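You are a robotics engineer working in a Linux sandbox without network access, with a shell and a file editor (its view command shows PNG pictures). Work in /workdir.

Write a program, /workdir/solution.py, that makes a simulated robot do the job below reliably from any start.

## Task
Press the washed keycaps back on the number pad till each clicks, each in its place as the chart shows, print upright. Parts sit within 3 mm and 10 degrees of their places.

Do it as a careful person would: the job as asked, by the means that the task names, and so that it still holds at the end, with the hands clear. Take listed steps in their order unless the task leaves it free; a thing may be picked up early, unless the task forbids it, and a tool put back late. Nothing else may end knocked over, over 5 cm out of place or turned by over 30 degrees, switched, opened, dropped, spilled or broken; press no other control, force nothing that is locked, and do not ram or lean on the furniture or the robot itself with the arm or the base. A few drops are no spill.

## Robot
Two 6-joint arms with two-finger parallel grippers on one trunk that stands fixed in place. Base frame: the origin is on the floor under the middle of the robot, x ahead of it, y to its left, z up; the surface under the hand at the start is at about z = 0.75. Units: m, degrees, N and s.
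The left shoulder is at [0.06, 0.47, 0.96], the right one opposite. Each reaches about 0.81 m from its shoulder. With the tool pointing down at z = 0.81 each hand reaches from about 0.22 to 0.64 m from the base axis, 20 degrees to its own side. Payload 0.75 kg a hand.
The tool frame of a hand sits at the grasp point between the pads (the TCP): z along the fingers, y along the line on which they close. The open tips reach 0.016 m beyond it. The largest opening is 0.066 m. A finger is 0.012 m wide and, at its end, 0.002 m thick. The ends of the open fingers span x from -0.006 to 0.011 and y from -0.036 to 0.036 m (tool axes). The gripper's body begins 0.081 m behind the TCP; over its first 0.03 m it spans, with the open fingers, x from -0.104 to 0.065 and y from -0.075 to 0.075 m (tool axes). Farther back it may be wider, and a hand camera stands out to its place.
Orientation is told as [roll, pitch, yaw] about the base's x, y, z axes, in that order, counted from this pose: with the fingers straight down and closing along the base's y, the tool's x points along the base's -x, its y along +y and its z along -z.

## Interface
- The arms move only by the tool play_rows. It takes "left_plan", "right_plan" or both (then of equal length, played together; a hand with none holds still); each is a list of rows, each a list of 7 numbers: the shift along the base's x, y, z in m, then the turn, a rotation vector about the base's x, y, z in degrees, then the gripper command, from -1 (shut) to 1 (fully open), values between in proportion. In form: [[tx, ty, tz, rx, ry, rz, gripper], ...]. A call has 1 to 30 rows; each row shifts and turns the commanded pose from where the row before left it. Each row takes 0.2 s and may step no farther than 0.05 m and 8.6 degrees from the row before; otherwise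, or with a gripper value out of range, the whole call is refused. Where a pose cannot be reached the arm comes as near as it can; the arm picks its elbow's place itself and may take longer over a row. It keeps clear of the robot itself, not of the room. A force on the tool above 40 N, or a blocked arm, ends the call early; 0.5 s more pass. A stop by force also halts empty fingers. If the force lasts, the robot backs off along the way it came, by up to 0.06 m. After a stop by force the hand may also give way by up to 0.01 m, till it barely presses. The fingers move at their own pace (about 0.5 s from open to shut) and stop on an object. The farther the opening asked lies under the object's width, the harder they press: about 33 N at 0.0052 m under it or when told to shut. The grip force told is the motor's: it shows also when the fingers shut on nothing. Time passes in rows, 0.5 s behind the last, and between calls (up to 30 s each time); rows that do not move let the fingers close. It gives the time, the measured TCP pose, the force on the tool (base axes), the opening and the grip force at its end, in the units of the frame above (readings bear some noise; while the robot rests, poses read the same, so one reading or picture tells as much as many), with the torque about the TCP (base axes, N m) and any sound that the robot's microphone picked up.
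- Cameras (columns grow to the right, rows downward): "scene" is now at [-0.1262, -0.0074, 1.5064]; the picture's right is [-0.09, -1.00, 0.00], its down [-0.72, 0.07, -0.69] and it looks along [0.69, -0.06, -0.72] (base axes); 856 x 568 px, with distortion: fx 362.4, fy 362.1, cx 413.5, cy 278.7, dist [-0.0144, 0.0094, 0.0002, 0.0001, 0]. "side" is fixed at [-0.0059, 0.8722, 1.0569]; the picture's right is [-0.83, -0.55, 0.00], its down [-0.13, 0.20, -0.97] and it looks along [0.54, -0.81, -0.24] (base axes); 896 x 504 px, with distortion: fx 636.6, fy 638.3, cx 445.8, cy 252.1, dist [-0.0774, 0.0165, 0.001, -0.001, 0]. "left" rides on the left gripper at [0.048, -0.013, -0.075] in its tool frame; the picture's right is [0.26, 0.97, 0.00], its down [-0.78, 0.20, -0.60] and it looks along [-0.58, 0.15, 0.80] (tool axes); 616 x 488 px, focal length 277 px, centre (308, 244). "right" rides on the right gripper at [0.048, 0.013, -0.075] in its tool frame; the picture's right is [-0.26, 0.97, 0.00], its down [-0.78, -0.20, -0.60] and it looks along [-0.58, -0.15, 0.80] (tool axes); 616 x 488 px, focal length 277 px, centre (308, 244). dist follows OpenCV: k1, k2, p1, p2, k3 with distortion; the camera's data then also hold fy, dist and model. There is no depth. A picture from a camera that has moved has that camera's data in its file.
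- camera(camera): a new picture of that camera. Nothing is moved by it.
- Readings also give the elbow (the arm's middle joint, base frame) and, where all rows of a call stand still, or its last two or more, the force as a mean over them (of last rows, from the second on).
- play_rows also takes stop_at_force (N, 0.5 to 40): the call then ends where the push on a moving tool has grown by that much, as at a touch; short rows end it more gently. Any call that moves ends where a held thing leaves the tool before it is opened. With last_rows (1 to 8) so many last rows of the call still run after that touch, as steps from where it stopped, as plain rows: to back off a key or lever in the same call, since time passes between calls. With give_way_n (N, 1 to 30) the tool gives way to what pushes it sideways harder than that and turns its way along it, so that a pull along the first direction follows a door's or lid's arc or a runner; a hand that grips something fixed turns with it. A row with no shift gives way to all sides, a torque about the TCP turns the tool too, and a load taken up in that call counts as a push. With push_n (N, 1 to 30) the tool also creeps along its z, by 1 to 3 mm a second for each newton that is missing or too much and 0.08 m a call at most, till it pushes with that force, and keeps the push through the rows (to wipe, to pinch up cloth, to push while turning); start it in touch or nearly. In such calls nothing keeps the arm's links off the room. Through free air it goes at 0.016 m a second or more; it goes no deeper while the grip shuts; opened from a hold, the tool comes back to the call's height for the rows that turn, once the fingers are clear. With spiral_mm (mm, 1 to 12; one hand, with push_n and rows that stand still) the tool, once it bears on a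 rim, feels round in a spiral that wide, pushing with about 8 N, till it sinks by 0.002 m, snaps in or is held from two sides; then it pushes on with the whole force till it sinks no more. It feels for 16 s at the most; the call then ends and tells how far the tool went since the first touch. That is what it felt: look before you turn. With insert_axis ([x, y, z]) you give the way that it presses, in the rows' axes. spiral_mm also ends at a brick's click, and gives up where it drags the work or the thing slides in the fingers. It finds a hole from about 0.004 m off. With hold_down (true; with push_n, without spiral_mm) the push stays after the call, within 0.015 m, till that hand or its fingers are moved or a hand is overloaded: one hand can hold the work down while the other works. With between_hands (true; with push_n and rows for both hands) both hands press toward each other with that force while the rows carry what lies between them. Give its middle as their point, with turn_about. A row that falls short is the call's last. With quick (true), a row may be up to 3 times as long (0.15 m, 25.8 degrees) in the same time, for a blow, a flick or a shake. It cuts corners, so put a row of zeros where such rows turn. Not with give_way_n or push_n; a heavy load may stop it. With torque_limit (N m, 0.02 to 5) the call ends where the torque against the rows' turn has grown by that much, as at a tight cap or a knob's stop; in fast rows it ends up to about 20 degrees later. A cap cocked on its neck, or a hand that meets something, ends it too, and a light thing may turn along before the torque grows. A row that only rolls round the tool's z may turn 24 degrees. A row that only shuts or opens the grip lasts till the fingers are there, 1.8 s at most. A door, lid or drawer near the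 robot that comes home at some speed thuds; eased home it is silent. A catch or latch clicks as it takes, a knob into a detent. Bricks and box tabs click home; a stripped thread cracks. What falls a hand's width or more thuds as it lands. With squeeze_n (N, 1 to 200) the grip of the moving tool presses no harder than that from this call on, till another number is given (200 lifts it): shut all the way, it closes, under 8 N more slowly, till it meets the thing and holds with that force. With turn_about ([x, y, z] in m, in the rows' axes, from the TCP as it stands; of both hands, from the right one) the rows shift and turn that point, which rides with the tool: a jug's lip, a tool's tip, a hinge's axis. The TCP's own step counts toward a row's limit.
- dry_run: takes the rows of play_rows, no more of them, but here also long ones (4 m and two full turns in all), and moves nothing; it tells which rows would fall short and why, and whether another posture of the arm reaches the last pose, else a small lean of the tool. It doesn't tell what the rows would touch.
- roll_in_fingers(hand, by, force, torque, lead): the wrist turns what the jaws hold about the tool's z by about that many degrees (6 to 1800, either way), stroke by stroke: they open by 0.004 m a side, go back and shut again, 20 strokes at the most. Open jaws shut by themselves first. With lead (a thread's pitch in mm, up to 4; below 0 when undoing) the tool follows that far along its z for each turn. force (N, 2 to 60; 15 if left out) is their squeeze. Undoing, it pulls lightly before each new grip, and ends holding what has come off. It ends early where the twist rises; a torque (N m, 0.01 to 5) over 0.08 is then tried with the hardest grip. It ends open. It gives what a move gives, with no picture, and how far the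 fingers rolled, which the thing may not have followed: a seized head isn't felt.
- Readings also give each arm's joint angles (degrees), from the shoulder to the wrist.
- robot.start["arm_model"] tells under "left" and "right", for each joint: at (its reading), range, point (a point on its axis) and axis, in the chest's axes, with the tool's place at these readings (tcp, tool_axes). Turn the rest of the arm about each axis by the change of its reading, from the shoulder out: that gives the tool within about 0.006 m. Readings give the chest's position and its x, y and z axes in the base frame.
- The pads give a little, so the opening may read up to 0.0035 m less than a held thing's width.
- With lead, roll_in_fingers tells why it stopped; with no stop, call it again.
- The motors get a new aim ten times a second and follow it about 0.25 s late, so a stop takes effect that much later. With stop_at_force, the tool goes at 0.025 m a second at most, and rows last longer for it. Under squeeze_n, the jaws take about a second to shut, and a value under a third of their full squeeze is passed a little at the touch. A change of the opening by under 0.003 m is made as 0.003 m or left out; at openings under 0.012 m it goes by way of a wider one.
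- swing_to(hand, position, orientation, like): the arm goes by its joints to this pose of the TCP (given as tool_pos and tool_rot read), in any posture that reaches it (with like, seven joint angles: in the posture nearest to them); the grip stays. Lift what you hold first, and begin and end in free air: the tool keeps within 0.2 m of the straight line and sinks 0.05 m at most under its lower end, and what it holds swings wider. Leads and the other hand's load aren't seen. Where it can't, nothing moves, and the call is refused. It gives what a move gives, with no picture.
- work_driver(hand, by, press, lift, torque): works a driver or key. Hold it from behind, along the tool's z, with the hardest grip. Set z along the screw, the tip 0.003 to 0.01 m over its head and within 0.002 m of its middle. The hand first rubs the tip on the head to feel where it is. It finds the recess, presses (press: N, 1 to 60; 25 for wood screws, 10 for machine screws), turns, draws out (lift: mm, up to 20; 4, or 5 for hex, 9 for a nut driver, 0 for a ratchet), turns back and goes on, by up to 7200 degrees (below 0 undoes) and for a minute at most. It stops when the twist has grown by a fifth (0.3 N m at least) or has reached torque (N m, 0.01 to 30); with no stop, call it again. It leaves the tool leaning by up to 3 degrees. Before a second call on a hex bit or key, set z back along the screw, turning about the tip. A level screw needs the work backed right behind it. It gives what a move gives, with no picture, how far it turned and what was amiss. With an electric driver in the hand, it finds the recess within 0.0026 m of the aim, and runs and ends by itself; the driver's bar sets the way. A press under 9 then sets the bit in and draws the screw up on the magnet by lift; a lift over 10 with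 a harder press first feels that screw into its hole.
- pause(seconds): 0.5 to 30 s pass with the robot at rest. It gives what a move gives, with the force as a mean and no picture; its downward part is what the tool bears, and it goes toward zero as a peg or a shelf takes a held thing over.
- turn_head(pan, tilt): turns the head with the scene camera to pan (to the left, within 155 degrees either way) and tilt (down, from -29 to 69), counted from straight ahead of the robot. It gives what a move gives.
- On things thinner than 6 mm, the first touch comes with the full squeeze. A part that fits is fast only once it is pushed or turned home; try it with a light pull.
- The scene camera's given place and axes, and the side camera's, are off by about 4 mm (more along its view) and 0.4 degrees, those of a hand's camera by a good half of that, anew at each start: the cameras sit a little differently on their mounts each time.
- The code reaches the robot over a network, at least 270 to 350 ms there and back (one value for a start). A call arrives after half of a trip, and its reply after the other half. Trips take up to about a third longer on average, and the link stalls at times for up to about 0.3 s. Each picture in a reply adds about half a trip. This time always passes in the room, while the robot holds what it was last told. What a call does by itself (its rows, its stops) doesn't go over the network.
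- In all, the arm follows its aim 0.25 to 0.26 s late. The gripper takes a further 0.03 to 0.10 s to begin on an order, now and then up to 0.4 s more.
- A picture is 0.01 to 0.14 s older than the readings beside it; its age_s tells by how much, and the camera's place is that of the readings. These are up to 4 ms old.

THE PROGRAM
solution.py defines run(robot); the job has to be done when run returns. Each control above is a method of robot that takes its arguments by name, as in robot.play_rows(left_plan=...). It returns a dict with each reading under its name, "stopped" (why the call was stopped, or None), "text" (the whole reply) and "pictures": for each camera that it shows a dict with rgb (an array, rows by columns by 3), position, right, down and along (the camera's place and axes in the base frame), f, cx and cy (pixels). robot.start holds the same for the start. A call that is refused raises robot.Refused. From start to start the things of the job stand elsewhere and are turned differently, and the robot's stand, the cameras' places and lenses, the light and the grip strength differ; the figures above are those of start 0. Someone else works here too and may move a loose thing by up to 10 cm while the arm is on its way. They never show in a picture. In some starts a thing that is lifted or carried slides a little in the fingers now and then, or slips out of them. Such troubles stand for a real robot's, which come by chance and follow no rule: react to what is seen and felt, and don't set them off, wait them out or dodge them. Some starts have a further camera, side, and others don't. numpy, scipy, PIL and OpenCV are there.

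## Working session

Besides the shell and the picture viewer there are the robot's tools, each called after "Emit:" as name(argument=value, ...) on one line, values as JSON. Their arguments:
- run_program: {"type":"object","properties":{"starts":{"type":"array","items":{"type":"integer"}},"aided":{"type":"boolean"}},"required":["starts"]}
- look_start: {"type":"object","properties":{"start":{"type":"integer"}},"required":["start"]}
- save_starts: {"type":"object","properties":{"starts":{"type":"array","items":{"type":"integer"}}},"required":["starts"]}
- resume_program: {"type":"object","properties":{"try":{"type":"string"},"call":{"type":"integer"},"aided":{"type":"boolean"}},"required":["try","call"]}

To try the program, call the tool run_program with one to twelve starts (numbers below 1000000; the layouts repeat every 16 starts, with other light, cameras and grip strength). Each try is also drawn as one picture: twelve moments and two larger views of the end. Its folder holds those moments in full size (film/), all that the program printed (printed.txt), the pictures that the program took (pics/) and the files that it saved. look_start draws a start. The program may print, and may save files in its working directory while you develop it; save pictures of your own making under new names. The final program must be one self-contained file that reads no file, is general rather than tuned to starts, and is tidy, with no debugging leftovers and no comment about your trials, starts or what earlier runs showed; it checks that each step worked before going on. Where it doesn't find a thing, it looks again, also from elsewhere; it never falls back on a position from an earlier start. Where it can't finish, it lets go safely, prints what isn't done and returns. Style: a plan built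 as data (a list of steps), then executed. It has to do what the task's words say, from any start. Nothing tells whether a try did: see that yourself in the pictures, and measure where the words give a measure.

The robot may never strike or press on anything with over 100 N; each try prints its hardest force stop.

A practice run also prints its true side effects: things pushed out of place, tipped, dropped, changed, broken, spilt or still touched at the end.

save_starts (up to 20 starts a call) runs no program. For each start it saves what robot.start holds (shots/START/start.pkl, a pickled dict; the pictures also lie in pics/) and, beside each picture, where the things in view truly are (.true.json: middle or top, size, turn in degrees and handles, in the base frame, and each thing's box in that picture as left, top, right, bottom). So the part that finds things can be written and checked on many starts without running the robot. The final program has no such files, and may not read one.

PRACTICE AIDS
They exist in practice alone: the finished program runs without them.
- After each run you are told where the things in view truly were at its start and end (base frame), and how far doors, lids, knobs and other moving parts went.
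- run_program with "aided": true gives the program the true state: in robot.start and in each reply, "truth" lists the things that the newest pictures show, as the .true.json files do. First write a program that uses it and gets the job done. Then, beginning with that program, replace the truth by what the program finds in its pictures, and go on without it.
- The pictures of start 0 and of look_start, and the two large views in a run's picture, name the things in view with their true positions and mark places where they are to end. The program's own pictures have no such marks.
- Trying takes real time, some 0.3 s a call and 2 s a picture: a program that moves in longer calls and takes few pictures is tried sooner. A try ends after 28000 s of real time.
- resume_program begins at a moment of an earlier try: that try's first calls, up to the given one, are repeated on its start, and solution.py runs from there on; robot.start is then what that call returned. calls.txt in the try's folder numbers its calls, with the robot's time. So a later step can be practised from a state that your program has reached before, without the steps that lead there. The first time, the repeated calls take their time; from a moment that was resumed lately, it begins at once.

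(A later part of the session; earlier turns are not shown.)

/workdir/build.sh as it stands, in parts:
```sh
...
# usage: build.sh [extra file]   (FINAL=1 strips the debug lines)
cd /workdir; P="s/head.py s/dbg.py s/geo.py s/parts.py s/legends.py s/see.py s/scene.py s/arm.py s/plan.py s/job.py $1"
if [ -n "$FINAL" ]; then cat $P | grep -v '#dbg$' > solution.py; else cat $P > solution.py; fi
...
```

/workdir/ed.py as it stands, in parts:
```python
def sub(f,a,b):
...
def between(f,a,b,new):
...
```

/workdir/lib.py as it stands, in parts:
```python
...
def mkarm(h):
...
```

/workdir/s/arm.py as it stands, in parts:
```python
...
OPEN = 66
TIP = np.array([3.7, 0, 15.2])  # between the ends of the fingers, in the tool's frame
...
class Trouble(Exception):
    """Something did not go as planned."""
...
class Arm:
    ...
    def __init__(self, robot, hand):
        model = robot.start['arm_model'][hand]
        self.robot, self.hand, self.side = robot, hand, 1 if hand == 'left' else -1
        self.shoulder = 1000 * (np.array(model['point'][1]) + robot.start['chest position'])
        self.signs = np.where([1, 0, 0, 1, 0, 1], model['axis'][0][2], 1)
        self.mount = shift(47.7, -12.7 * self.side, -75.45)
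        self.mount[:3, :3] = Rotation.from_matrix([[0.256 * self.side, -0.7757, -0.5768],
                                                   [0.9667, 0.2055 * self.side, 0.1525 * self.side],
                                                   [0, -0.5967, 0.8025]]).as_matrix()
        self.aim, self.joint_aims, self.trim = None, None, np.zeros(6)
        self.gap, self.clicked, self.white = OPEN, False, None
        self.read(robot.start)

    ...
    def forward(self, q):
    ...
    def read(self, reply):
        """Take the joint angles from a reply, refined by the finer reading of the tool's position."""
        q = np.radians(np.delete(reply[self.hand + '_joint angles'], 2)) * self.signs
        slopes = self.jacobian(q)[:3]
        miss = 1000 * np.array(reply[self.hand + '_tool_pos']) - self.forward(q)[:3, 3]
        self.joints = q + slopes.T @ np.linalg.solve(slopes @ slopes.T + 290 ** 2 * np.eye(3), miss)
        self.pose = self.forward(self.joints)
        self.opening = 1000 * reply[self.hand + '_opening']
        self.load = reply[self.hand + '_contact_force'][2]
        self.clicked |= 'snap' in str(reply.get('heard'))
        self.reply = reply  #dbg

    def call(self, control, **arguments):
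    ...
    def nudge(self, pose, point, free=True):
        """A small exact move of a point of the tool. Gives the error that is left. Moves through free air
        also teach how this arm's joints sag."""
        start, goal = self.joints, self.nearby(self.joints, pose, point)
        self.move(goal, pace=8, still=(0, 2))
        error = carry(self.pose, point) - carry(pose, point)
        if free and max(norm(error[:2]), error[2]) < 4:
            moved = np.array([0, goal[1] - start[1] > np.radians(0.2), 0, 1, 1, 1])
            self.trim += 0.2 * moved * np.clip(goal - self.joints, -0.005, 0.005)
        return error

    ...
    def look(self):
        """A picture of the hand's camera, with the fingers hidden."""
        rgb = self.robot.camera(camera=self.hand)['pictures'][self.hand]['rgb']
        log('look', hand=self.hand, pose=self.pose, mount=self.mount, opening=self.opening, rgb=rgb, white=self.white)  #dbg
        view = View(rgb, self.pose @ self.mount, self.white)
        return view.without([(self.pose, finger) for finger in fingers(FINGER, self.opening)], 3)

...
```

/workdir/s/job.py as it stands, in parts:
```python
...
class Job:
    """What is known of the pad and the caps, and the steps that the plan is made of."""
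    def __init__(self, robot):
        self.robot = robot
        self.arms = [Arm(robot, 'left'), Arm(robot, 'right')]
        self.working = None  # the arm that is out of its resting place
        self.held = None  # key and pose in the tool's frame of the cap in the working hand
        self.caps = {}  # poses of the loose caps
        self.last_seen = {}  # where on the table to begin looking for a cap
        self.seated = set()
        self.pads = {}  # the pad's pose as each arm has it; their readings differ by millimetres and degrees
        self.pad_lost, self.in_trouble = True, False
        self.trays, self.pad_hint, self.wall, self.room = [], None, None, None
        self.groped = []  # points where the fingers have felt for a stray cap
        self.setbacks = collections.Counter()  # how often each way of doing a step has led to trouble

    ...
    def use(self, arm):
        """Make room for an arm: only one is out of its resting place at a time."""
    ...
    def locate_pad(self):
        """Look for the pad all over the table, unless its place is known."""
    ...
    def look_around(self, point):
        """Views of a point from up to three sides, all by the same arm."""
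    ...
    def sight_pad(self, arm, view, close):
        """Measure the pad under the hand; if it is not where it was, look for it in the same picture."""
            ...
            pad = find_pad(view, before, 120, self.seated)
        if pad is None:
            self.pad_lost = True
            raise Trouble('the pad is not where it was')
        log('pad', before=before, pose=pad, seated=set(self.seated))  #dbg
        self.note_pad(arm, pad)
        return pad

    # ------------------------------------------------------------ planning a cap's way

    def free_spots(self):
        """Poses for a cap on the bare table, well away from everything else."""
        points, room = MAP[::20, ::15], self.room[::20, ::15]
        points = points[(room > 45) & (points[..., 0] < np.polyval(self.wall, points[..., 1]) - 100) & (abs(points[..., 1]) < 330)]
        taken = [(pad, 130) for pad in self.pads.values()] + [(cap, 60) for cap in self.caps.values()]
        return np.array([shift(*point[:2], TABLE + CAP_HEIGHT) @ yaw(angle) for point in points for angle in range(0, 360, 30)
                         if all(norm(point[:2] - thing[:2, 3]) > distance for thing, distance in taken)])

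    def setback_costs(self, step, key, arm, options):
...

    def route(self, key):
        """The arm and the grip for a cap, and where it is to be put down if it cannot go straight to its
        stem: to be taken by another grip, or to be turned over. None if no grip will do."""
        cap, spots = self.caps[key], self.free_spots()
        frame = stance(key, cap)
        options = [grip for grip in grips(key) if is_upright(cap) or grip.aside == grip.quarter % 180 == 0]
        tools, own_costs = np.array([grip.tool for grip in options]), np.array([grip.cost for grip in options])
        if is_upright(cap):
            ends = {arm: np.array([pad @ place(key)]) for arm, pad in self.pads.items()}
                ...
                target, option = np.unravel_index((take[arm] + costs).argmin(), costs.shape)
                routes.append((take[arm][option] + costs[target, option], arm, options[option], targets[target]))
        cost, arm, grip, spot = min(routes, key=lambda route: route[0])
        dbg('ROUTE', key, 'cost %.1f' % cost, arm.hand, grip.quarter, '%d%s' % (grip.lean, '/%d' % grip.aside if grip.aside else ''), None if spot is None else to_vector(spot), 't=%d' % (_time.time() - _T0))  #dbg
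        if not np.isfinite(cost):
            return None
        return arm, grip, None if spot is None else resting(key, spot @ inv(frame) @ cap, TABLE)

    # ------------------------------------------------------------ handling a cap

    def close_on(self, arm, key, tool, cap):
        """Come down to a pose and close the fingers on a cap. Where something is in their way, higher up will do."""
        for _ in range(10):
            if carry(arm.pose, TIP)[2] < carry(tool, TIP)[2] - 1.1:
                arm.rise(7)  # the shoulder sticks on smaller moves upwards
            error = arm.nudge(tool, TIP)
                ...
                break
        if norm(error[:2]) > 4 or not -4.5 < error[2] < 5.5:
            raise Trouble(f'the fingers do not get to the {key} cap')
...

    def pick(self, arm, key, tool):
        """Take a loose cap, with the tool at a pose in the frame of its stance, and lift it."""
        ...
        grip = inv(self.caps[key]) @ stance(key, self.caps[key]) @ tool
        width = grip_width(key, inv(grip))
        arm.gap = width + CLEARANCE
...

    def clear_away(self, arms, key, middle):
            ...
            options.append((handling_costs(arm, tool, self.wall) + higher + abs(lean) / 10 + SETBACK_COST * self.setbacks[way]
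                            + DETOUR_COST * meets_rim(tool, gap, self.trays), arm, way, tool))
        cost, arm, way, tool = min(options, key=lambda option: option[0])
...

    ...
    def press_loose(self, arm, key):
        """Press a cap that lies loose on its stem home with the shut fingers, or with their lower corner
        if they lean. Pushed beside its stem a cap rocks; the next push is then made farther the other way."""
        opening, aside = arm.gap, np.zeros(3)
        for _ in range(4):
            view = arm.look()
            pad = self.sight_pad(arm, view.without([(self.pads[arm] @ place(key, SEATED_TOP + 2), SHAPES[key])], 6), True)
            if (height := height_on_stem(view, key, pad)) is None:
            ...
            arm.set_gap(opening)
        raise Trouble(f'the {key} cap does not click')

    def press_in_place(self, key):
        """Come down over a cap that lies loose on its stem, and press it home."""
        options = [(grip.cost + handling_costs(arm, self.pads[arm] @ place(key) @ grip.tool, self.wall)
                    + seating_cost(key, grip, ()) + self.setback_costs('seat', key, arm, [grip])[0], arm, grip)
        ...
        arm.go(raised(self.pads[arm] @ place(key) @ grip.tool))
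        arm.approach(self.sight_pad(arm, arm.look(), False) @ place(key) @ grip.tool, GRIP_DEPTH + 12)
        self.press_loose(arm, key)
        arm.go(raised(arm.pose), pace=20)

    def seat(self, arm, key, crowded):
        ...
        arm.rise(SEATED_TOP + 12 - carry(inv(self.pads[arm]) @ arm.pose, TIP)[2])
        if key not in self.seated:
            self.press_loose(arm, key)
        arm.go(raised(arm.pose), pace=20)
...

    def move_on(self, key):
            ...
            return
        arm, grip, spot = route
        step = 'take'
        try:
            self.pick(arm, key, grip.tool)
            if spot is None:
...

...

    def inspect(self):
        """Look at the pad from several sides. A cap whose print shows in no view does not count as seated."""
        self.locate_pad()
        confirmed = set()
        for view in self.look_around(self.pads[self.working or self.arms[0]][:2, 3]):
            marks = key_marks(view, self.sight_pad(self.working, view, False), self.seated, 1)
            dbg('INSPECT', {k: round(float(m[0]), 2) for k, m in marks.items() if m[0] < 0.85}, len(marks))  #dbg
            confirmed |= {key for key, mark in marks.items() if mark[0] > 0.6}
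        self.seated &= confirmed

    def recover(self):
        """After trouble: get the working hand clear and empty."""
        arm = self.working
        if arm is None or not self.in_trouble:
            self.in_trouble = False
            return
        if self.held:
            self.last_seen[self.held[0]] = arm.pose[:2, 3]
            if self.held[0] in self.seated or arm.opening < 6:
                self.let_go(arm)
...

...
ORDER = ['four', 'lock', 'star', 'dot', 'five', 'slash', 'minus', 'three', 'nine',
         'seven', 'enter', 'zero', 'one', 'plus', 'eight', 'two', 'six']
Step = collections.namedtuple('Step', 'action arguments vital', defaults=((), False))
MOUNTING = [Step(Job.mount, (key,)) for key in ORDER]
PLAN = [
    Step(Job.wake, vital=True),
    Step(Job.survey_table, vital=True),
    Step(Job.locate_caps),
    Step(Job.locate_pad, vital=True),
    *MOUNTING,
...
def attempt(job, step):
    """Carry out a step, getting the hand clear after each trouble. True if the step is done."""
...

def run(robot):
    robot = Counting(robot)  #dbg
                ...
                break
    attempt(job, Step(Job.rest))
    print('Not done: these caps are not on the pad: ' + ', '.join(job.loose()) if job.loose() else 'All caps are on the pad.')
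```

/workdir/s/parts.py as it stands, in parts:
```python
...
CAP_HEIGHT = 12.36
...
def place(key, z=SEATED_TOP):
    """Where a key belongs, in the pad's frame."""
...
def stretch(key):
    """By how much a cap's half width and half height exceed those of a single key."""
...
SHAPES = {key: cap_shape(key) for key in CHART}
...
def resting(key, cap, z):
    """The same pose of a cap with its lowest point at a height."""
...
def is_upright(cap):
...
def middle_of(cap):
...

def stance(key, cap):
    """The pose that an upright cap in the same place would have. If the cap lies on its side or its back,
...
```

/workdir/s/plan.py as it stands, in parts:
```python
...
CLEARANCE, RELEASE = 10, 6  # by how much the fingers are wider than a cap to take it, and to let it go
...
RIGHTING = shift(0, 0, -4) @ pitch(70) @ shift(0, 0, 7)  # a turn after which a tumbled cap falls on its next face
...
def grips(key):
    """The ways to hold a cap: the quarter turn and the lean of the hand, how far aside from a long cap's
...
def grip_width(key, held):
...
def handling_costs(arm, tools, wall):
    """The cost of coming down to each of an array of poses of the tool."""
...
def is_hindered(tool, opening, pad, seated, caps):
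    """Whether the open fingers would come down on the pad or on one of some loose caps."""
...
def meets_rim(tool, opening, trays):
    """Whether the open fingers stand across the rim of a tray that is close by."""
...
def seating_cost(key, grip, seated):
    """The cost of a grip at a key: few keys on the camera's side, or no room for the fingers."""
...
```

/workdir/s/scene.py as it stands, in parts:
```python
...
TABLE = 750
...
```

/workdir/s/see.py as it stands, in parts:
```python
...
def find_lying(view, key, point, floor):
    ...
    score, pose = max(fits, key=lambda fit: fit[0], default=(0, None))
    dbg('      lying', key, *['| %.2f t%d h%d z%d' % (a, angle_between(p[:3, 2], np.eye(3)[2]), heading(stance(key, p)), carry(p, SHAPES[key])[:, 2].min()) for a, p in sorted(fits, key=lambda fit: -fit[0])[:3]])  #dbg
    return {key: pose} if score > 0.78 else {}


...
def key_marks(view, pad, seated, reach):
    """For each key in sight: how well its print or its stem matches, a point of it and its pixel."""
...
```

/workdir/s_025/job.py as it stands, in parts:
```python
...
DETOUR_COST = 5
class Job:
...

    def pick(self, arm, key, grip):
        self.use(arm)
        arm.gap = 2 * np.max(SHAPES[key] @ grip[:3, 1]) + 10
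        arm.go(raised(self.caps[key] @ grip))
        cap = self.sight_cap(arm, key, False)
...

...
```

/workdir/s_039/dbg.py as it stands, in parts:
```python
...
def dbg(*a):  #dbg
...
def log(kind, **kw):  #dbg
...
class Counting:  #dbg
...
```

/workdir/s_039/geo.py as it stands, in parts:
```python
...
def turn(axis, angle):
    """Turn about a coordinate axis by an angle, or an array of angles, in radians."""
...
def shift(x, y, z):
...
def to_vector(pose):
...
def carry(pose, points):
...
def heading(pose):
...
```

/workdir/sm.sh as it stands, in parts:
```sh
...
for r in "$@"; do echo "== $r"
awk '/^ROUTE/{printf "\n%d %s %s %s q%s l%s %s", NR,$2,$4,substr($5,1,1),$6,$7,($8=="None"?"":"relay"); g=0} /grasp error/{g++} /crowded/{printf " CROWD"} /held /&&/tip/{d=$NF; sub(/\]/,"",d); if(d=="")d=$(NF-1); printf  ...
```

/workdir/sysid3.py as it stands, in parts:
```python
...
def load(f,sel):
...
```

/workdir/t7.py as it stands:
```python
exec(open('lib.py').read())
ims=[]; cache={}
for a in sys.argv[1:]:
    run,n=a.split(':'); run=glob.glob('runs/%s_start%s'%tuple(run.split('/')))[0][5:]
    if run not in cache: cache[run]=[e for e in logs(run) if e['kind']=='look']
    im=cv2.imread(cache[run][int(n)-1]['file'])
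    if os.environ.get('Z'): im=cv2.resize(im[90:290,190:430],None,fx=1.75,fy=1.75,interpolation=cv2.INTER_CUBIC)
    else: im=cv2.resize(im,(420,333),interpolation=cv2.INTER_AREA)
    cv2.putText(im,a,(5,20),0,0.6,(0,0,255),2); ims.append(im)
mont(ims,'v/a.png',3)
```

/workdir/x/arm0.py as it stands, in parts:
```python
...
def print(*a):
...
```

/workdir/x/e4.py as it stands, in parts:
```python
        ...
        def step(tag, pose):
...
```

```bash
cd /workdir && cat > t28.py <<'E'
exec(open('lib.py').read())
A={h:mkarm(h) for h in ('left','right')}
for run in sys.argv[1:]:
    L=[]
    with open(f'runs/{run}/log.pkl','rb') as f:
        while 1:
            try: L.append(pickle.load(f))
            except EOFError: break
    up=[];down=[];same=[];tr=[]
    for e in L:
        if e['kind']!='move' or e['hand']!='left': continue
        a=A['left']; reach=norm((a.forward(e['goal'])[:3,3]-a.shoulder)[:2]); tr.append(np.degrees(e['middle'][1])-(0.25-0.0029*reach))
        if e['goal'][0]!=e['start'][0] or np.all(e['goal']==e['start']): continue
        z=lambda q: carry(a.forward(q),TIP)[2]
        d=z(e['goal'])-z(e['start']); err=z(e['end'])-z(e['goal'])
        (up if d>5 else same if d>0.5 else down if d<-2 else []).append(err)
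    P=lambda v: np.percentile(v,[5,25,50,75,95]).round(1)
    print(run,'up',P(up),'small up',P(same),'down',P(down)); print('   trim',np.array(tr)[::len(tr)//24].round(2))
E
python3 t28.py 038_start10 040_start10 038_start1 038_start3 038_start5 040_start0 040_start9 040_start7
```

```text
038_start10 up [-5.2 -3.3 -2.1 -0.7  1.2] small up [-3.1 -2.3 -1.7 -1.   0.5] down [-2.6 -0.7  1.2  2.8  5.5]
   trim [ 0.   -0.03 -0.02  0.06  0.21  0.21  0.14  0.17  0.31  0.27  0.27  0.24  0.24  0.41  0.36  0.31  0.28  0.28  0.4   0.29  0.31  0.2   0.28  0.25  0.13]
040_start10 up [-6.  -2.8 -0.1  1.4  4. ] small up [-3.6 -2.3 -1.   1.1  3.6] down [-3.7 -0.7  0.6  2.   4. ]
   trim [ 0.    0.01  0.02  0.    0.   -0.    0.01  0.03  0.05 -0.01 -0.12 -0.16  0.02  0.02  0.08  0.02 -0.1  -0.25 -0.29 -0.11 -0.11  0.02  0.03  0.1   0.02]
038_start1 up [-2.8 -0.7  0.4  2.1  3.3] small up [-1.4 -1.2 -1.  -0.3  2.1] down [-1.3  0.8  1.8  3.   6.8]
   trim [ 0.    0.   -0.05 -0.03 -0.03 -0.06 -0.04 -0.08 -0.05 -0.05 -0.03  0.07  0.07  0.23  0.3   0.25  0.25  0.25  0.24  0.24  0.26  0.26  0.23  0.23  0.21  0.29  0.36  0.36]
038_start3 up [-4.5 -2.6 -1.3  1.2  3.3] small up [-3.  -1.8 -1.3 -0.9  0.5] down [-2.6 -0.4  1.2  2.6  4.5]
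   trim [ 0.    0.12  0.11  0.05  0.21  0.32  0.31  0.25  0.14  0.12  0.12  0.04 -0.02 -0.12 -0.12 -0.08  0.06 -0.05 -0.04 -0.   -0.02 -0.07  0.03 -0.11 -0.09]
038_start5 up [-2.9 -1.5 -0.7  0.6  2.5] small up [-1.8 -1.5 -0.8 -0.4  0.1] down [-1.2 -0.   0.8  3.   5. ]
   trim [ 0.    0.    0.05  0.    0.   -0.02 -0.02  0.    0.   -0.05 -0.04 -0.04  0.02  0.05  0.02  0.06  0.03  0.01  0.12  0.11  0.17  0.16  0.16  0.1   0.1 ]
040_start0 up [-10.   -6.9  -5.7  -1.8   1.9] small up [-3.8 -3.1 -2.9 -2.1 -0.5] down [-2.5 -0.2  2.1  6.6  9.3]
   trim [ 0.    0.04  0.04  0.04  0.7   0.76  0.76  0.7   0.64  0.58  0.53  0.47  0.36  0.13  0.07  0.08 -0.05  0.04  0.27  0.08  0.34  0.41  0.16 -0.16 -0.42]
040_start9 up [-7.  -4.6 -2.3 -0.1  2.4] small up [-3.9 -1.4 -0.4  0.8  1.9] down [-2.   0.1  2.8  6.4 10.5]
   trim [-0.   -0.06 -0.04 -0.04 -0.06  0.02  0.07  0.37  0.43  0.29  0.1   0.06  0.2   0.13  0.11  0.19  0.28  0.28  0.18  0.33  0.64  0.47  0.47  0.46  0.46]
040_start7 up [-6.6 -3.1 -1.   1.   3.1] small up [-3.5 -1.5 -0.8  0.2  4. ] down [-2.8 -1.1  0.8  2.6  9.6]
   trim [ 0.    0.22 -0.1   0.05 -0.05  0.16  0.17  0.2   0.17  0.27  0.28  0.3   0.66  0.47  0.31  0.29  0.21  0.22  0.5   0.31  0.23  0.22  0.23  0.28  0.24]
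```

```bash
cd /workdir && for a in 7:slash 7:eight 9:two 9:eight; do s=${a%:*}; k=${a#*:}; awk -v k=$k '/^    look/{n=$2} $0~"^STRAY (clear|DROP) "k{print n, substr($0,1,130)} /opening [0-9.]*$/{if(p)print "   ",$0}' runs/040_start$s/dbg.txt | sed 's/\(\.[0-9]\)[0-9]*/\1/g' | head -9; done; grep -A14 'STRAY clear dot' runs/040_start0/dbg.txt | sed -n '3,5p'
```

```text
88 STRAY DROP slash C [(array([548., 104., 778.]), 171.0, 44)] [-11.1  31.6   5.2]
128 STRAY clear slash cost 8.9 [-5.0 33.4  9.6] [-5.0 33.4 11.8] -2.3
170 STRAY clear slash cost 13.9 [ 23.7 -42.    -0.2] [ 23.6 -42.0   7.2] -2.3
208 STRAY clear slash cost 14.7 [-13.3  48.8  -0.1 ] [-13.4  48.8    8.4] 12.6
648 STRAY clear slash cost 16.7 [41.7 16.6   2.2 ] [41.6 16.5 10.3] 0.5
690 STRAY clear slash cost 16.4 [41.9  -2.5  2.0] [41.7 -2.6 14.9] -119.3
736 STRAY clear slash cost 12.6 [42.4 30.2  2.7] [42.4 30.3   1.3] 0.7
778 STRAY clear slash cost 13.5 [ 43.1  -27.5   0.6] [ 43.0 -27.5   1.6] 0.6
821 STRAY clear slash cost 17.8 [41.2  7.9  1.1] [41.1  7.8 15.0] 105.5
407 STRAY DROP eight C [(array([425.,  58., 756.]), 161.0, 0)] [ 89.9 107.3 -16.5]
428 STRAY clear eight cost 9.6 [-6.4 20.4 10.6] [-6.4 20.4 14.4] -164.3
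467 STRAY clear eight cost 10.2 [-6.9 20.2  10.3] [-7.   20.1 15.4] 0.7
505 STRAY clear eight cost 12.4 [-8.5  19.8  9.2] [-8.5 19.8 16.2] -44.2
544 STRAY clear eight cost 3.5 [-2.5   4.9  23.7] [-2.4  4.9 20.7] -14.1
357 STRAY DROP two D [(array([426.,   5., 787.]), 94.0, 116)] [ 4.7  2.3 11.4]
363 STRAY clear two cost 12.2 [-9.0 21.8  7.8] [-9.2 21.5 15.5] 88.8
403 STRAY clear two cost 10.8 [10.0 -1.4 10.2] [ 9.8 -1.3  15.7] -149.2
441 STRAY clear two cost 7.6 [-15.8  19.4  11.8] [-16.    19.5   14.8] -179.4
446 STRAY clear two cost 13.2 [-12.4  22.2   9.5] [-12.7  22.4  16.  ] -179.3
451 STRAY clear two cost 13.8 [-12.4  22.5   9.6] [-12.6  22.7  16.8] -164.3
456 STRAY clear two cost 14.2 [-12.3  22.5   9.6] [-12.6   22.7  16.6] -119.1
461 STRAY clear two cost 15.3 [-12.2  22.5   9.7] [-12.4  22.7  16.2] -179.3
466 STRAY clear two cost 11.4 [8.9 2.7 9.8] [ 8.7  2.4 16.5] 103.8
258 STRAY DROP eight B [(array([ 392., -128.,  759.]), 170.0, 97)] [-92.0 -96.7 -15.9]
286 STRAY clear eight cost 11.7 [-10.6  21.7   8.3] [-10.8  21.4  15.5] 88.5
291 STRAY clear eight cost 13.3 [-10.8  21.3   7.6] [-11.0  21.0  16.4] 103.5
331 STRAY clear eight cost 9.1 [-15.5  21.7   10.8] [-15.6  21.8  15.3] -179.8
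336 STRAY clear eight cost 11.8 [-12.4  22.3    9.6] [-12.6  22.5  16.9] -164.6
341 STRAY clear eight cost 13.3 [-12.3  22.6    9.7] [-12.5  22.8   16.3] -179.8
346 STRAY clear eight cost 13.6 [-12.8  22.5   9.8 ] [-13.0  22.7  16.8] -164.3
351 STRAY clear eight cost 14.2 [-12.4  22.8   9.6] [-12.7  23.0  16.6] -119.2
      grasp error [ 3.74 -1.43  6.69] [-2.14  3.98 -6.36]
      grasp error [ 2.97 -1.3   6.12] [-2.06  3.21 -5.79]
      grasp error [ 2.8  -1.35  5.69] [-2.03  3.05 -5.34]
```

```bash
cd /workdir && Z=1 python3 t7.py 040/7:89 040/7:90 040/7:426 040/7:427 040/9:284 040/9:285 040/9:402 040/9:401 040/9:465
```

```text
(no output)
```

View /workdir/v/a.png

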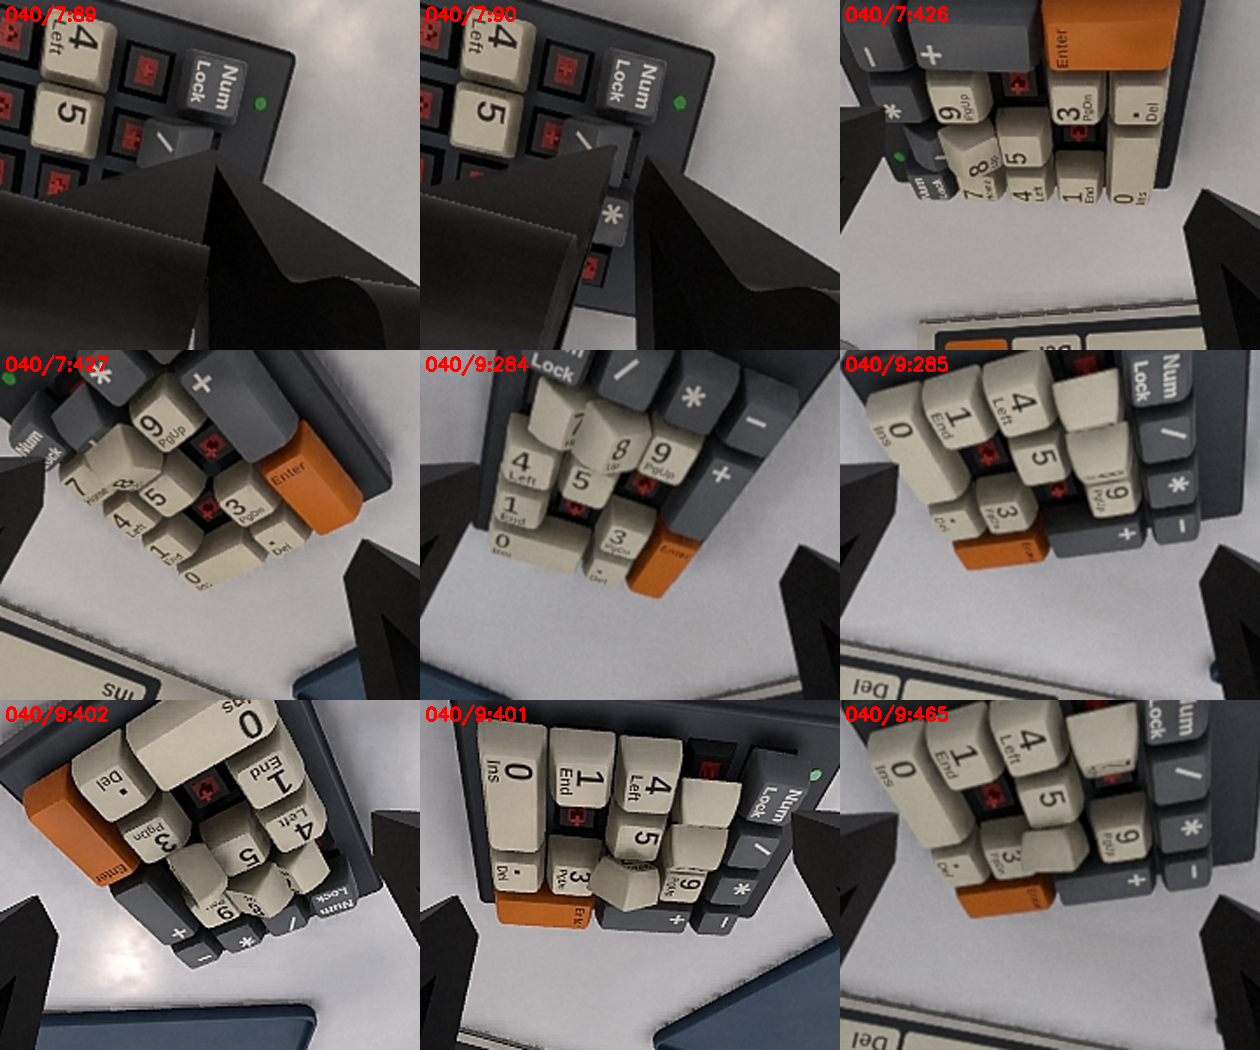

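```bash
cd /workdir && awk '/^    look/{n=$2} /^ROUTE|^STRAY|^TROUBLE|press |NO CLICK|contact|FINGERTIP|slide/{print n, substr($0,1,120)}' runs/040_start9/dbg.txt | sed 's/\(\.[0-9]\)[0-9]*/\1/g' | awk '/ROUTE seven/{p=1} p' | head -48
```

```text
136 ROUTE seven cost 8.8 right 90 0 [  0.     0.     0.   290.   -40.   762.3] t=1706
139 ROUTE seven cost 2.3 left 270 -10 None t=1752
142 STRAY DROP seven B [(array([322., -20., 759.]), 91.0, 97)] [-98.2  35.4 -18.0]
143 TROUBLE the seven cap does not sit in the fingers as it should
144 STRAY search seven [392.9   0.0]
149 ROUTE seven cost 7.8 left 180 30 [-36.4  63.1  52.0 293.2 -74.3  760.7] t=1828
151 STRAY search seven [290.0 -82.1]
152 ROUTE seven cost 5.6 right 270 20 None t=1912
158     contact [0.5 0.1 1.8] [0.5, 0.6, 0.4] 17.3
158       press 20 [2.3, 8.8, 18.1] opening 16.8 
158       press 27 [-4.4, 5.4, 21.8] opening 17.0 
159     NO CLICK at [-0.6 -1.5 -0.2]
162     contact [1.0 0.3 4.3] [-1.8, -3.6, 3.2] 16.8
163 ROUTE enter cost 12.5 left 270 5 [  0.     0.    90.   290.    80.   762.3] t=2099
166 ROUTE enter cost 5.6 right 0 -25 None t=2185
169 STRAY DROP enter C [(array([556.,  38., 756.]), 91.0, 0)] [128.9 -40.8 -15.4]
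170 TROUBLE the enter cap does not sit in the fingers as it should
171 STRAY search enter [467.6   -5.4]
176 ROUTE enter cost 29.6 left 90 35 [   0.      0.      0.    320.   -120.    762.3] t=2286
178 TROUBLE the fingers do not get to the enter cap
179 ROUTE enter cost 31.1 left 90 35 [   0.      0.      0.    320.   -120.    762.3] t=2358
181 TROUBLE the fingers do not get to the enter cap
182 ROUTE enter cost 36.5 left 270 -30/-11 [   0.      0.      0.    320.   -120.    762.3] t=2428
185 ROUTE enter cost 7.4 right 0 -20 None t=2526
194     contact [0.4 0.0 1.7] [4.8, 4.4, 0.1] 36.2
194       press 20 [6.7, 5.8, 13.4] opening 35.8 click
195 ROUTE zero cost 1.9 right 180 10 None t=2690
198 STRAY DROP zero A [] None
199 TROUBLE the zero cap does not sit in the fingers as it should
200 STRAY search zero [ 408.9 -410.1]
201 ROUTE zero cost 3.0 right 0 -10 None t=2733
207 TROUBLE the pad is not where it was
209 ROUTE zero cost 4.3 right 0 -10 None t=2863
215 TROUBLE the pad is not where it was
217 ROUTE zero cost 4.4 right 180 10 None t=2953
223     contact [0.7 0.2 1.5] [0.7, 0.2, 0.2] 16.6
223       press 20 [3.1, 3.9, 12.5] opening 15.8 click
224 ROUTE one cost 3.7 right 270 10 None t=3049
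230     contact [0.3 0.   1.2] [-2.3, -2.4, -0.9] 16.6
230       press 20 [-2.8, 2.2, 16.0] opening 16.1 click
231 ROUTE plus cost 15.4 left 0 5 [  0.     0.   -30.   290.    40.   762.3] t=3137
234 ROUTE plus cost 8.2 left 270 -20/8 None t=3198
237 STRAY DROP plus B [(array([353.,  54., 765.]), 45.0, 28)] [-31.2  81.8 -11.4 ]
238 TROUBLE the plus cap does not sit in the fingers as it should
239 STRAY search plus [449.9   12.8]
242 STRAY clear plus cost 0.0 [-31.7  79.   -14.7] [-31.7  79.1 -17.7] 88.8
243 STRAY search plus [289.1  39.7]
244 ROUTE plus cost 15.8 left 270 0 [  0.     0.   -30.   290.   120.   762.3] t=3308
```

```bash
cd /workdir && awk '/^    look/{n=$2} n>=156 && n<=163' runs/040_start9/dbg.txt | cut -c1-150; head -5 runs/040_start9/calls.txt; ls runs/040_start9 | head; grep -h -o 'heard: [a-z, ]*' runs/0[34]*/dbg.txt | sort | uniq -c
```

```text
    look 156 right t=1961
      track 0.91 [ 0.1  -0.03 -0.05]
      pad 7 of 7 score 0.95 edge 1.00/85 [ 0.48 -0.68  0.7   2.05  3.75  4.16]
    look 157 right t=1965
      track 0.91 [ 0.1  -0.03 -0.05]
      pad 6 of 6 score 0.93 edge 1.00/96 [ 0.3   0.35 -0.06  0.55 -0.91 -0.13]
    over [-2.04  2.02  8.51] [-0.43 -0.51  0.23]
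      steer [1.51 1.31 0.02]
      steer [1.2  0.75 0.28]
      steer [ 1.54 -0.27  0.05]
      steer [0.89 0.79 0.28]
      steer [-0.28 -0.17 -1.88]
      steer [ 1.41  0.15 -1.68]
      steer [ 0.71 -0.52 -0.43]
      steer [1.03 1.03 0.6 ]
      steer [-0.35 -0.05  0.77]
    look 158 right t=1994
      track 0.91 [ 0.17 -0.05 -0.06]
      pad 7 of 7 score 0.95 edge 1.00/102 [ 0.03 -0.1  -0.02  0.05  0.28  0.15]
    over [-0.39 -0.12  0.64] [-0.57 -0.81  0.11]
    contact [0.55 0.17 1.86] [0.5, 0.6, 0.4] 17.3
      press 20 [2.3, 8.8, 18.1] opening 16.8 
      press 27 [-4.4, 5.4, 21.8] opening 17.0 
      NOTE ['heard: pop'] 17.0 [390.33   8.09 778.68]
    look 159 right t=2032
      held seven match 0.91 share 0.41 [-4.37  3.28  0.16 -0.45  0.73  1.11] opening 17.0 tip [ 1.01  5.66 -9.54]
      pad 6 of 7 score 0.94 edge 0.99/106 [-0.16  0.23  0.24 -0.45 -0.98 -0.99]
    NO CLICK at [-0.68 -1.54 -0.27]
RETRY seven
    look 160 right t=2045
      track 0.89 [-0.19 -0.19  0.24]
      pad 5 of 6 score 0.96 edge 1.00/79 [ 0.12 -0.27  0.95 -0.76  1.26  1.48]
    look 161 right t=2052
      track 0.90 [-0.22 -0.23  0.24]
      pad 5 of 6 score 0.95 edge 1.00/94 [ 0.41  0.08 -0.04  0.93 -0.81  0.15]
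    over [-3.14  0.53  8.54] [-0.43  0.08  0.02]
      steer [-0.75 -0.33 -0.13]
      steer [ 0.55 -0.48 -1.37]
      steer [ 0.59 -0.24 -0.42]
      steer [ 0.27 -0.31 -0.19]
    look 162 right t=2073
      track 0.89 [-0.19 -0.23  0.24]
      pad 6 of 7 score 0.96 edge 1.00/98 [-0.24 -0.17  0.07  0.25 -0.35  0.08]
    over [-0.14 -0.05 -0.09] [-0.04 -0.35  0.09]
    contact [1.08 0.32 4.31] [-1.8, -3.6, 3.2] 16.8
    look 163 right t=2098
      pad 6 of 8 score 0.95 edge 1.00/82 [ 0.16  0.07  0.1  -0.75  1.33 -0.03]
CHECK 695
ROUTE enter cost 12.5 left 270 5 [  0.     0.    90.   290.    80.   762.36] t=2099
1 2.4 s swing_to
2 4.0 s swing_to
3 8.3 s play_rows
4 8.7 s camera
5 13.2 s play_rows
calls.txt
dbg.txt
film
film.png
log.pkl
pics
printed.txt
solution.py
states.pkl
      2 heard: pop
```

```bash
cd /workdir && grep -l 'heard: pop' runs/0[34]*/dbg.txt; python3 - <<'E'
import re
L=open('runs/040_start9/calls.txt').read().split('\n'); print('\n'.join(L[660:696]))
E
sed -i 's/im=cv2.resize(im\[90:290,190:430\],None,fx=1.75,fy=1.75/im=cv2.resize(im[90:290,190:430],None,fx=1.75,fy=1.75/' t7.py; Z=1 python3 t7.py 040/9:158 040/9:159 040/9:160 040/9:161 040/9:162 040/9:163
```

```text
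runs/040_start7/dbg.txt
runs/040_start9/dbg.txt
661 1347.3 s play_rows
662 1347.7 s camera
663 1349.7 s play_rows
664 1351.5 s play_rows
665 1353.1 s play_rows
666 1354.8 s play_rows
667 1356.7 s play_rows
668 1358.5 s play_rows
669 1360.1 s play_rows
670 1361.9 s play_rows
671 1363.6 s play_rows
672 1364.0 s camera
673 1365.9 s play_rows
674 1367.4 s play_rows
675 1370.7 s play_rows
676 1374.0 s play_rows
677 1375.9 s play_rows
678 1376.2 s camera
679 1378.4 s play_rows
680 1380.4 s play_rows
681 1380.7 s camera
682 1382.8 s play_rows
683 1383.2 s camera
684 1385.0 s play_rows
685 1386.9 s play_rows
686 1388.5 s play_rows
687 1390.2 s play_rows
688 1390.5 s camera
689 1392.5 s play_rows
690 1393.6 s play_rows
691 1395.3 s play_rows
692 1396.6 s play_rows
693 1398.7 s play_rows
694 1400.6 s play_rows
695 1401.0 s camera
696 1407.8 s play_rows
```

View /workdir/v/a.png

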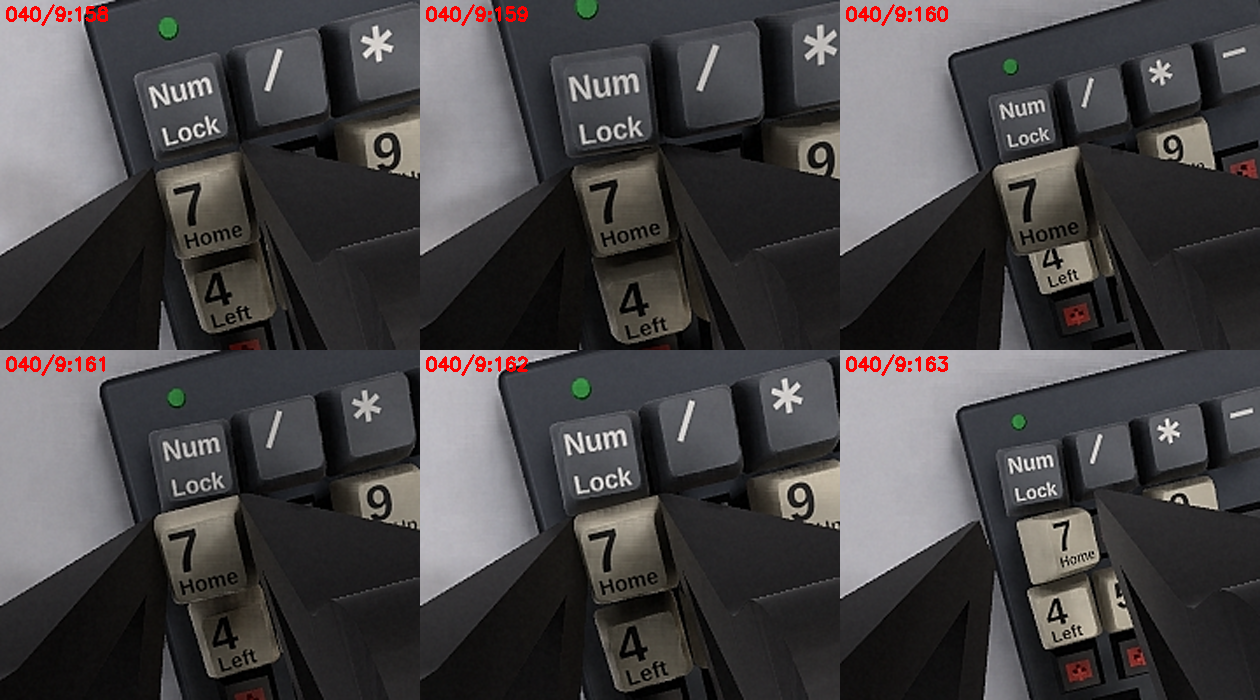

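```bash
cd /workdir && cp -r s s_040 && grep -h INSPECT runs/040_start{10,0,2,6}/dbg.txt | cut -c1-140; cat > p3.py <<'E'
from ed import *
J='s/job.py'
# ---- stances
between('s/parts.py','def stance(key, cap):',None,'''def stances(key, cap):
    """The poses that an upright cap in the same place might have. If the cap lies on its side or its back,
    turning it about the y axis of such a pose rights it."""
    if is_upright(cap):
        return [cap]
    ways = [-cap[:3, 2]] if cap[2, 2] > -0.8 else [sign * cap[:3, axis] for axis in (0, 1) for sign in (1, -1)
                                                   if not stretch(key)[axis]]
    top = shift(*middle_of(cap)[:2], carry(cap, SHAPES[key])[:, 2].min() + CAP_HEIGHT + 1)
    return [top @ turn(2, np.arctan2(way[1], way[0])) for way in ways]
''')
sub('s/see.py','heading(stance(key, p))','heading(stances(key, p)[0])')
between(J,'    def route(self, key):','    # ------------------------------------------------------------ handling','''    def is_blocked(self, arm, key, tool, gap):
        """Whether the open fingers would come down on something else than a cap."""
        others = {other: cap for other, cap in self.caps.items() if other != key and norm((cap - tool)[:2, 3]) < 70}
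        return is_hindered(tool, gap, self.pads[arm], self.seated, others) or meets_rim(tool, gap, self.trays)

    def route(self, key):
        """The arm and the grip for a cap, the tool's pose in the cap's frame, and where the cap is to be put down
        if it cannot go straight to its stem: to be taken by another grip, or to be turned over. None if no grip will do."""
        cap, spots = self.caps[key], self.free_spots()
        options = [grip for grip in grips(key) if is_upright(cap) or grip.aside == grip.quarter % 180 == 0]
        tools, own_costs = np.array([grip.tool for grip in options]), np.array([grip.cost for grip in options])
        if is_upright(cap):
            ends = {arm: np.array([pad @ place(key)]) for arm, pad in self.pads.items()}
            end_costs = np.array([seating_cost(key, grip, self.seated) for grip in options])
        else:
            ends, end_costs = dict.fromkeys(self.arms, spots @ RIGHTING), 0
        finish = {arm: end_costs + self.setback_costs('seat', key, arm, options)
                  + handling_costs(arm, ends[arm][:, None] @ tools, self.wall) for arm in self.arms}
        at_spots = {arm: handling_costs(arm, spots[:, None] @ tools, self.wall) for arm in self.arms}
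        onward = np.min([(own_costs + at_spots[arm] + finish[arm].min(0)).min(1) for arm in self.arms], 0)
        routes = []
        for arm, frame in itertools.product(self.arms, stances(key, cap)):
            blocked = [self.is_blocked(arm, key, tool, grip_width(key, inv(tool) @ cap) + CLEARANCE) for tool in frame @ tools]
            take = (own_costs + np.where(blocked, np.inf, 0) + self.setback_costs('take', key, arm, options)
                    + handling_costs(arm, frame @ tools, self.wall))
            for costs, targets in ((finish[arm], [None] if is_upright(cap) else ends[arm]),
                                   (DETOUR_COST + at_spots[arm] + onward[:, None] + spots[:, :1, 3] / 200, spots)):
                target, option = np.unravel_index((take + costs).argmin(), costs.shape)
                routes.append((take[option] + costs[target, option], arm, options[option], frame, targets[target]))
        cost, arm, grip, frame, spot = min(routes, key=lambda route: route[0])
        dbg('ROUTE', key, 'cost %.1f' % cost, arm.hand, grip.quarter, '%d%s' % (grip.lean, '/%d' % grip.aside if grip.aside else ''), None if spot is None else to_vector(spot), 't=%d' % (_time.time() - _T0))  #dbg
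        if not np.isfinite(cost):
            return None
        return arm, grip, inv(cap) @ frame @ grip.tool, None if spot is None else resting(key, spot @ inv(frame) @ cap, TABLE)

''')
between(J,'    def pick(self','        width = grip_width(key, inv(grip))','''    def pick(self, arm, key, grip):
        """Take a loose cap, with the tool at a pose in its frame, and lift it."""
        self.use(arm)
''')
sub(J,'        arm, grip, spot = route\n','        arm, grip, tool, spot = route\n')
sub(J,'self.pick(arm, key, grip.tool)','self.pick(arm, key, tool)')
sub(J,'DETOUR_COST * meets_rim(tool, gap, self.trays)','DETOUR_COST * self.is_blocked(arm, key, tool, gap)')
# ---- trim
sub('s/arm.py','''goal[1] - start[1] > np.radians(0.2), 0, 1, 1, 1])''','''goal[1] - start[1] > np.radians(0.2) or error[2] < -2.5, 0, 1, 1, 1])''')
sub('s/arm.py','self.trim += 0.2 * moved','self.trim = self.trim + 0.2 * moved')
sub(J,'''        for _ in range(10):
            if carry(arm.pose''','''        trim = arm.trim
        for _ in range(10):
            if carry(arm.pose''')
sub(J,'''        if norm(error[:2]) > 4 or not -4.5''','''        if error[2] > 1.1:
            arm.trim = trim  # fingers that are held up teach nothing about the joints
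        if norm(error[:2]) > 4 or not -4.5''')
# ---- listening
sub('s/arm.py','''        self.clicked |= 'snap' in str(reply.get('heard'))
        self.reply = reply  #dbg
''','''        self.listen(reply)
        self.reply = reply  #dbg

    def listen(self, reply):
        """A cap snaps as it goes home, and pops as it comes off."""
        self.clicked |= 'snap' in str(reply.get('heard'))
        if 'pop' in str(reply.get('heard')):
            self.pops.append(carry(self.pose, TIP))
''')
sub('s/arm.py','''        self.gap, self.clicked, self.white = OPEN, False, None
''','''        self.gap, self.white = OPEN, None
        self.clicked, self.pops = False, []
''')
sub('s/arm.py','''        rgb = self.robot.camera(camera=self.hand)['pictures'][self.hand]['rgb']
''','''        reply = self.robot.camera(camera=self.hand)
        self.listen(reply)
        rgb = reply['pictures'][self.hand]['rgb']
''')
sub(J,'''        self.seated = set()
''','''        self.seated = set()
        self.askew = False  # whether a seated cap has looked out of place
        self.doubtful = set()  # caps that have come off their stems, or may have
''')
sub(J,'''        self.sight_pad(arm, arm.look(), False)

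    def move_on''','''        self.askew |= min(self.print_matches(arm, arm.look()).values(), default=1) < 0.6

    def move_on''')
sub(J,'''    # ------------------------------------------------------------ planning a cap's way
''','''    def print_matches(self, arm, view):
        """How well the print of each seated cap in sight shows in its place."""
        marks = key_marks(view, self.sight_pad(arm, view, False), self.seated, 1)
        dbg('    MARKS', {k: round(float(m[0]), 2) for k, m in marks.items() if m[0] < 0.8}, len(marks))  #dbg
        return {key: mark[0] for key, mark in marks.items() if key in self.seated}

    # ------------------------------------------------------------ planning a cap's way
''')
between(J,'    def inspect(self):','    def recover(self)','''    def inspect(self):
        """Look at the pad from several sides. Caps whose print shows in no view do not count as seated;
        they are doubtful, and so are those near where one was heard to come off."""
        self.locate_pad()
        views = self.look_around(self.pads[self.working or self.arms[0]][:2, 3])
        matches = [self.print_matches(self.working, view) for view in views]
        off = {key for key in self.seated if max((seen[key] for seen in matches if key in seen), default=1) < 0.6}
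        for arm in self.arms:
            self.doubtful |= {key for key in self.seated for point in arm.pops
                              if np.all(abs(carry(inv(self.pads[arm] @ place(key)), point))[:2] < 30 + stretch(key))}
            arm.pops = []
        dbg('STRAY inspect', off, self.doubtful)  #dbg
        self.seated, self.doubtful, self.askew = self.seated - off, self.doubtful | off, False

    def inspect_if_in_doubt(self):
        if self.askew or any(arm.pops for arm in self.arms):
            self.inspect()

''')
sub(J,'''        """Press a cap that lies loose on its stem home with the shut fingers, or with their lower corner
        if they lean. Pushed beside its stem a cap rocks; the next push is then made farther the other way."""
        opening, aside = arm.gap, np.zeros(3)
        for _ in range(4):
''','''        """Press a cap that lies loose on its stem home with the shut fingers, or with their lower corner
        if they lean. Pushed beside its stem a cap rocks; the next push is then made farther the other way.
        A cap that has clicked before need not do so again."""
        opening, aside = arm.gap, np.zeros(3)
        for _ in range(2 if key in self.seated else 4):
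''')
sub(J,'''        raise Trouble(f'the {key} cap does not click')''','''        if key not in self.seated:
            raise Trouble(f'the {key} cap does not click')''')
sub(J,'''        """Come down over a cap that lies loose on its stem, and press it home."""
''','''        """Come down over a cap that lies on its stem, and press it home."""
        self.locate_pad()
''')
sub(J,'MOUNTING = [Step(Job.mount, (key,)) for key in ORDER]','MOUNTING = [step for key in ORDER for step in (Step(Job.mount, (key,)), Step(Job.inspect_if_in_doubt))]')
between(J,'def run(robot):',"    attempt(job, Step(Job.rest))",'''def repairs(job):
    """Further steps for the doubtful caps."""
    off, on = sorted(job.doubtful - job.seated), sorted(job.doubtful & job.seated)
    job.doubtful.clear()
    return [Step(Job.mount, (key,)) for key in off] + [Step(Job.press_in_place, (key,)) for key in on]


def run(robot):
    robot = Counting(robot)  #dbg
    failures = 0  #dbg
    job, plan = Job(robot), PLAN
    while plan:
        step, *plan = plan
        if not attempt(job, step):
            failures += 1  #dbg
            if failures > 1: break  #dbg
            if step.vital:
                break
        plan = repairs(job) + plan
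''')
E
python3 p3.py && ./build.sh
```

```text
INSPECT {} 17
INSPECT {} 17
INSPECT {} 17
INSPECT {'enter': 0.78} 17
INSPECT {} 17
INSPECT {'enter': 0.83} 17
INSPECT {'enter': 0.78} 16
INSPECT {} 16
INSPECT {'enter': 0.78} 17
INSPECT {'enter': 0.83, 'dot': 0.84} 16
INSPECT {'three': 0.8, 'enter': 0.69} 16
INSPECT {'lock': 0.84, 'enter': 0.79} 17
1863 solution.py
```

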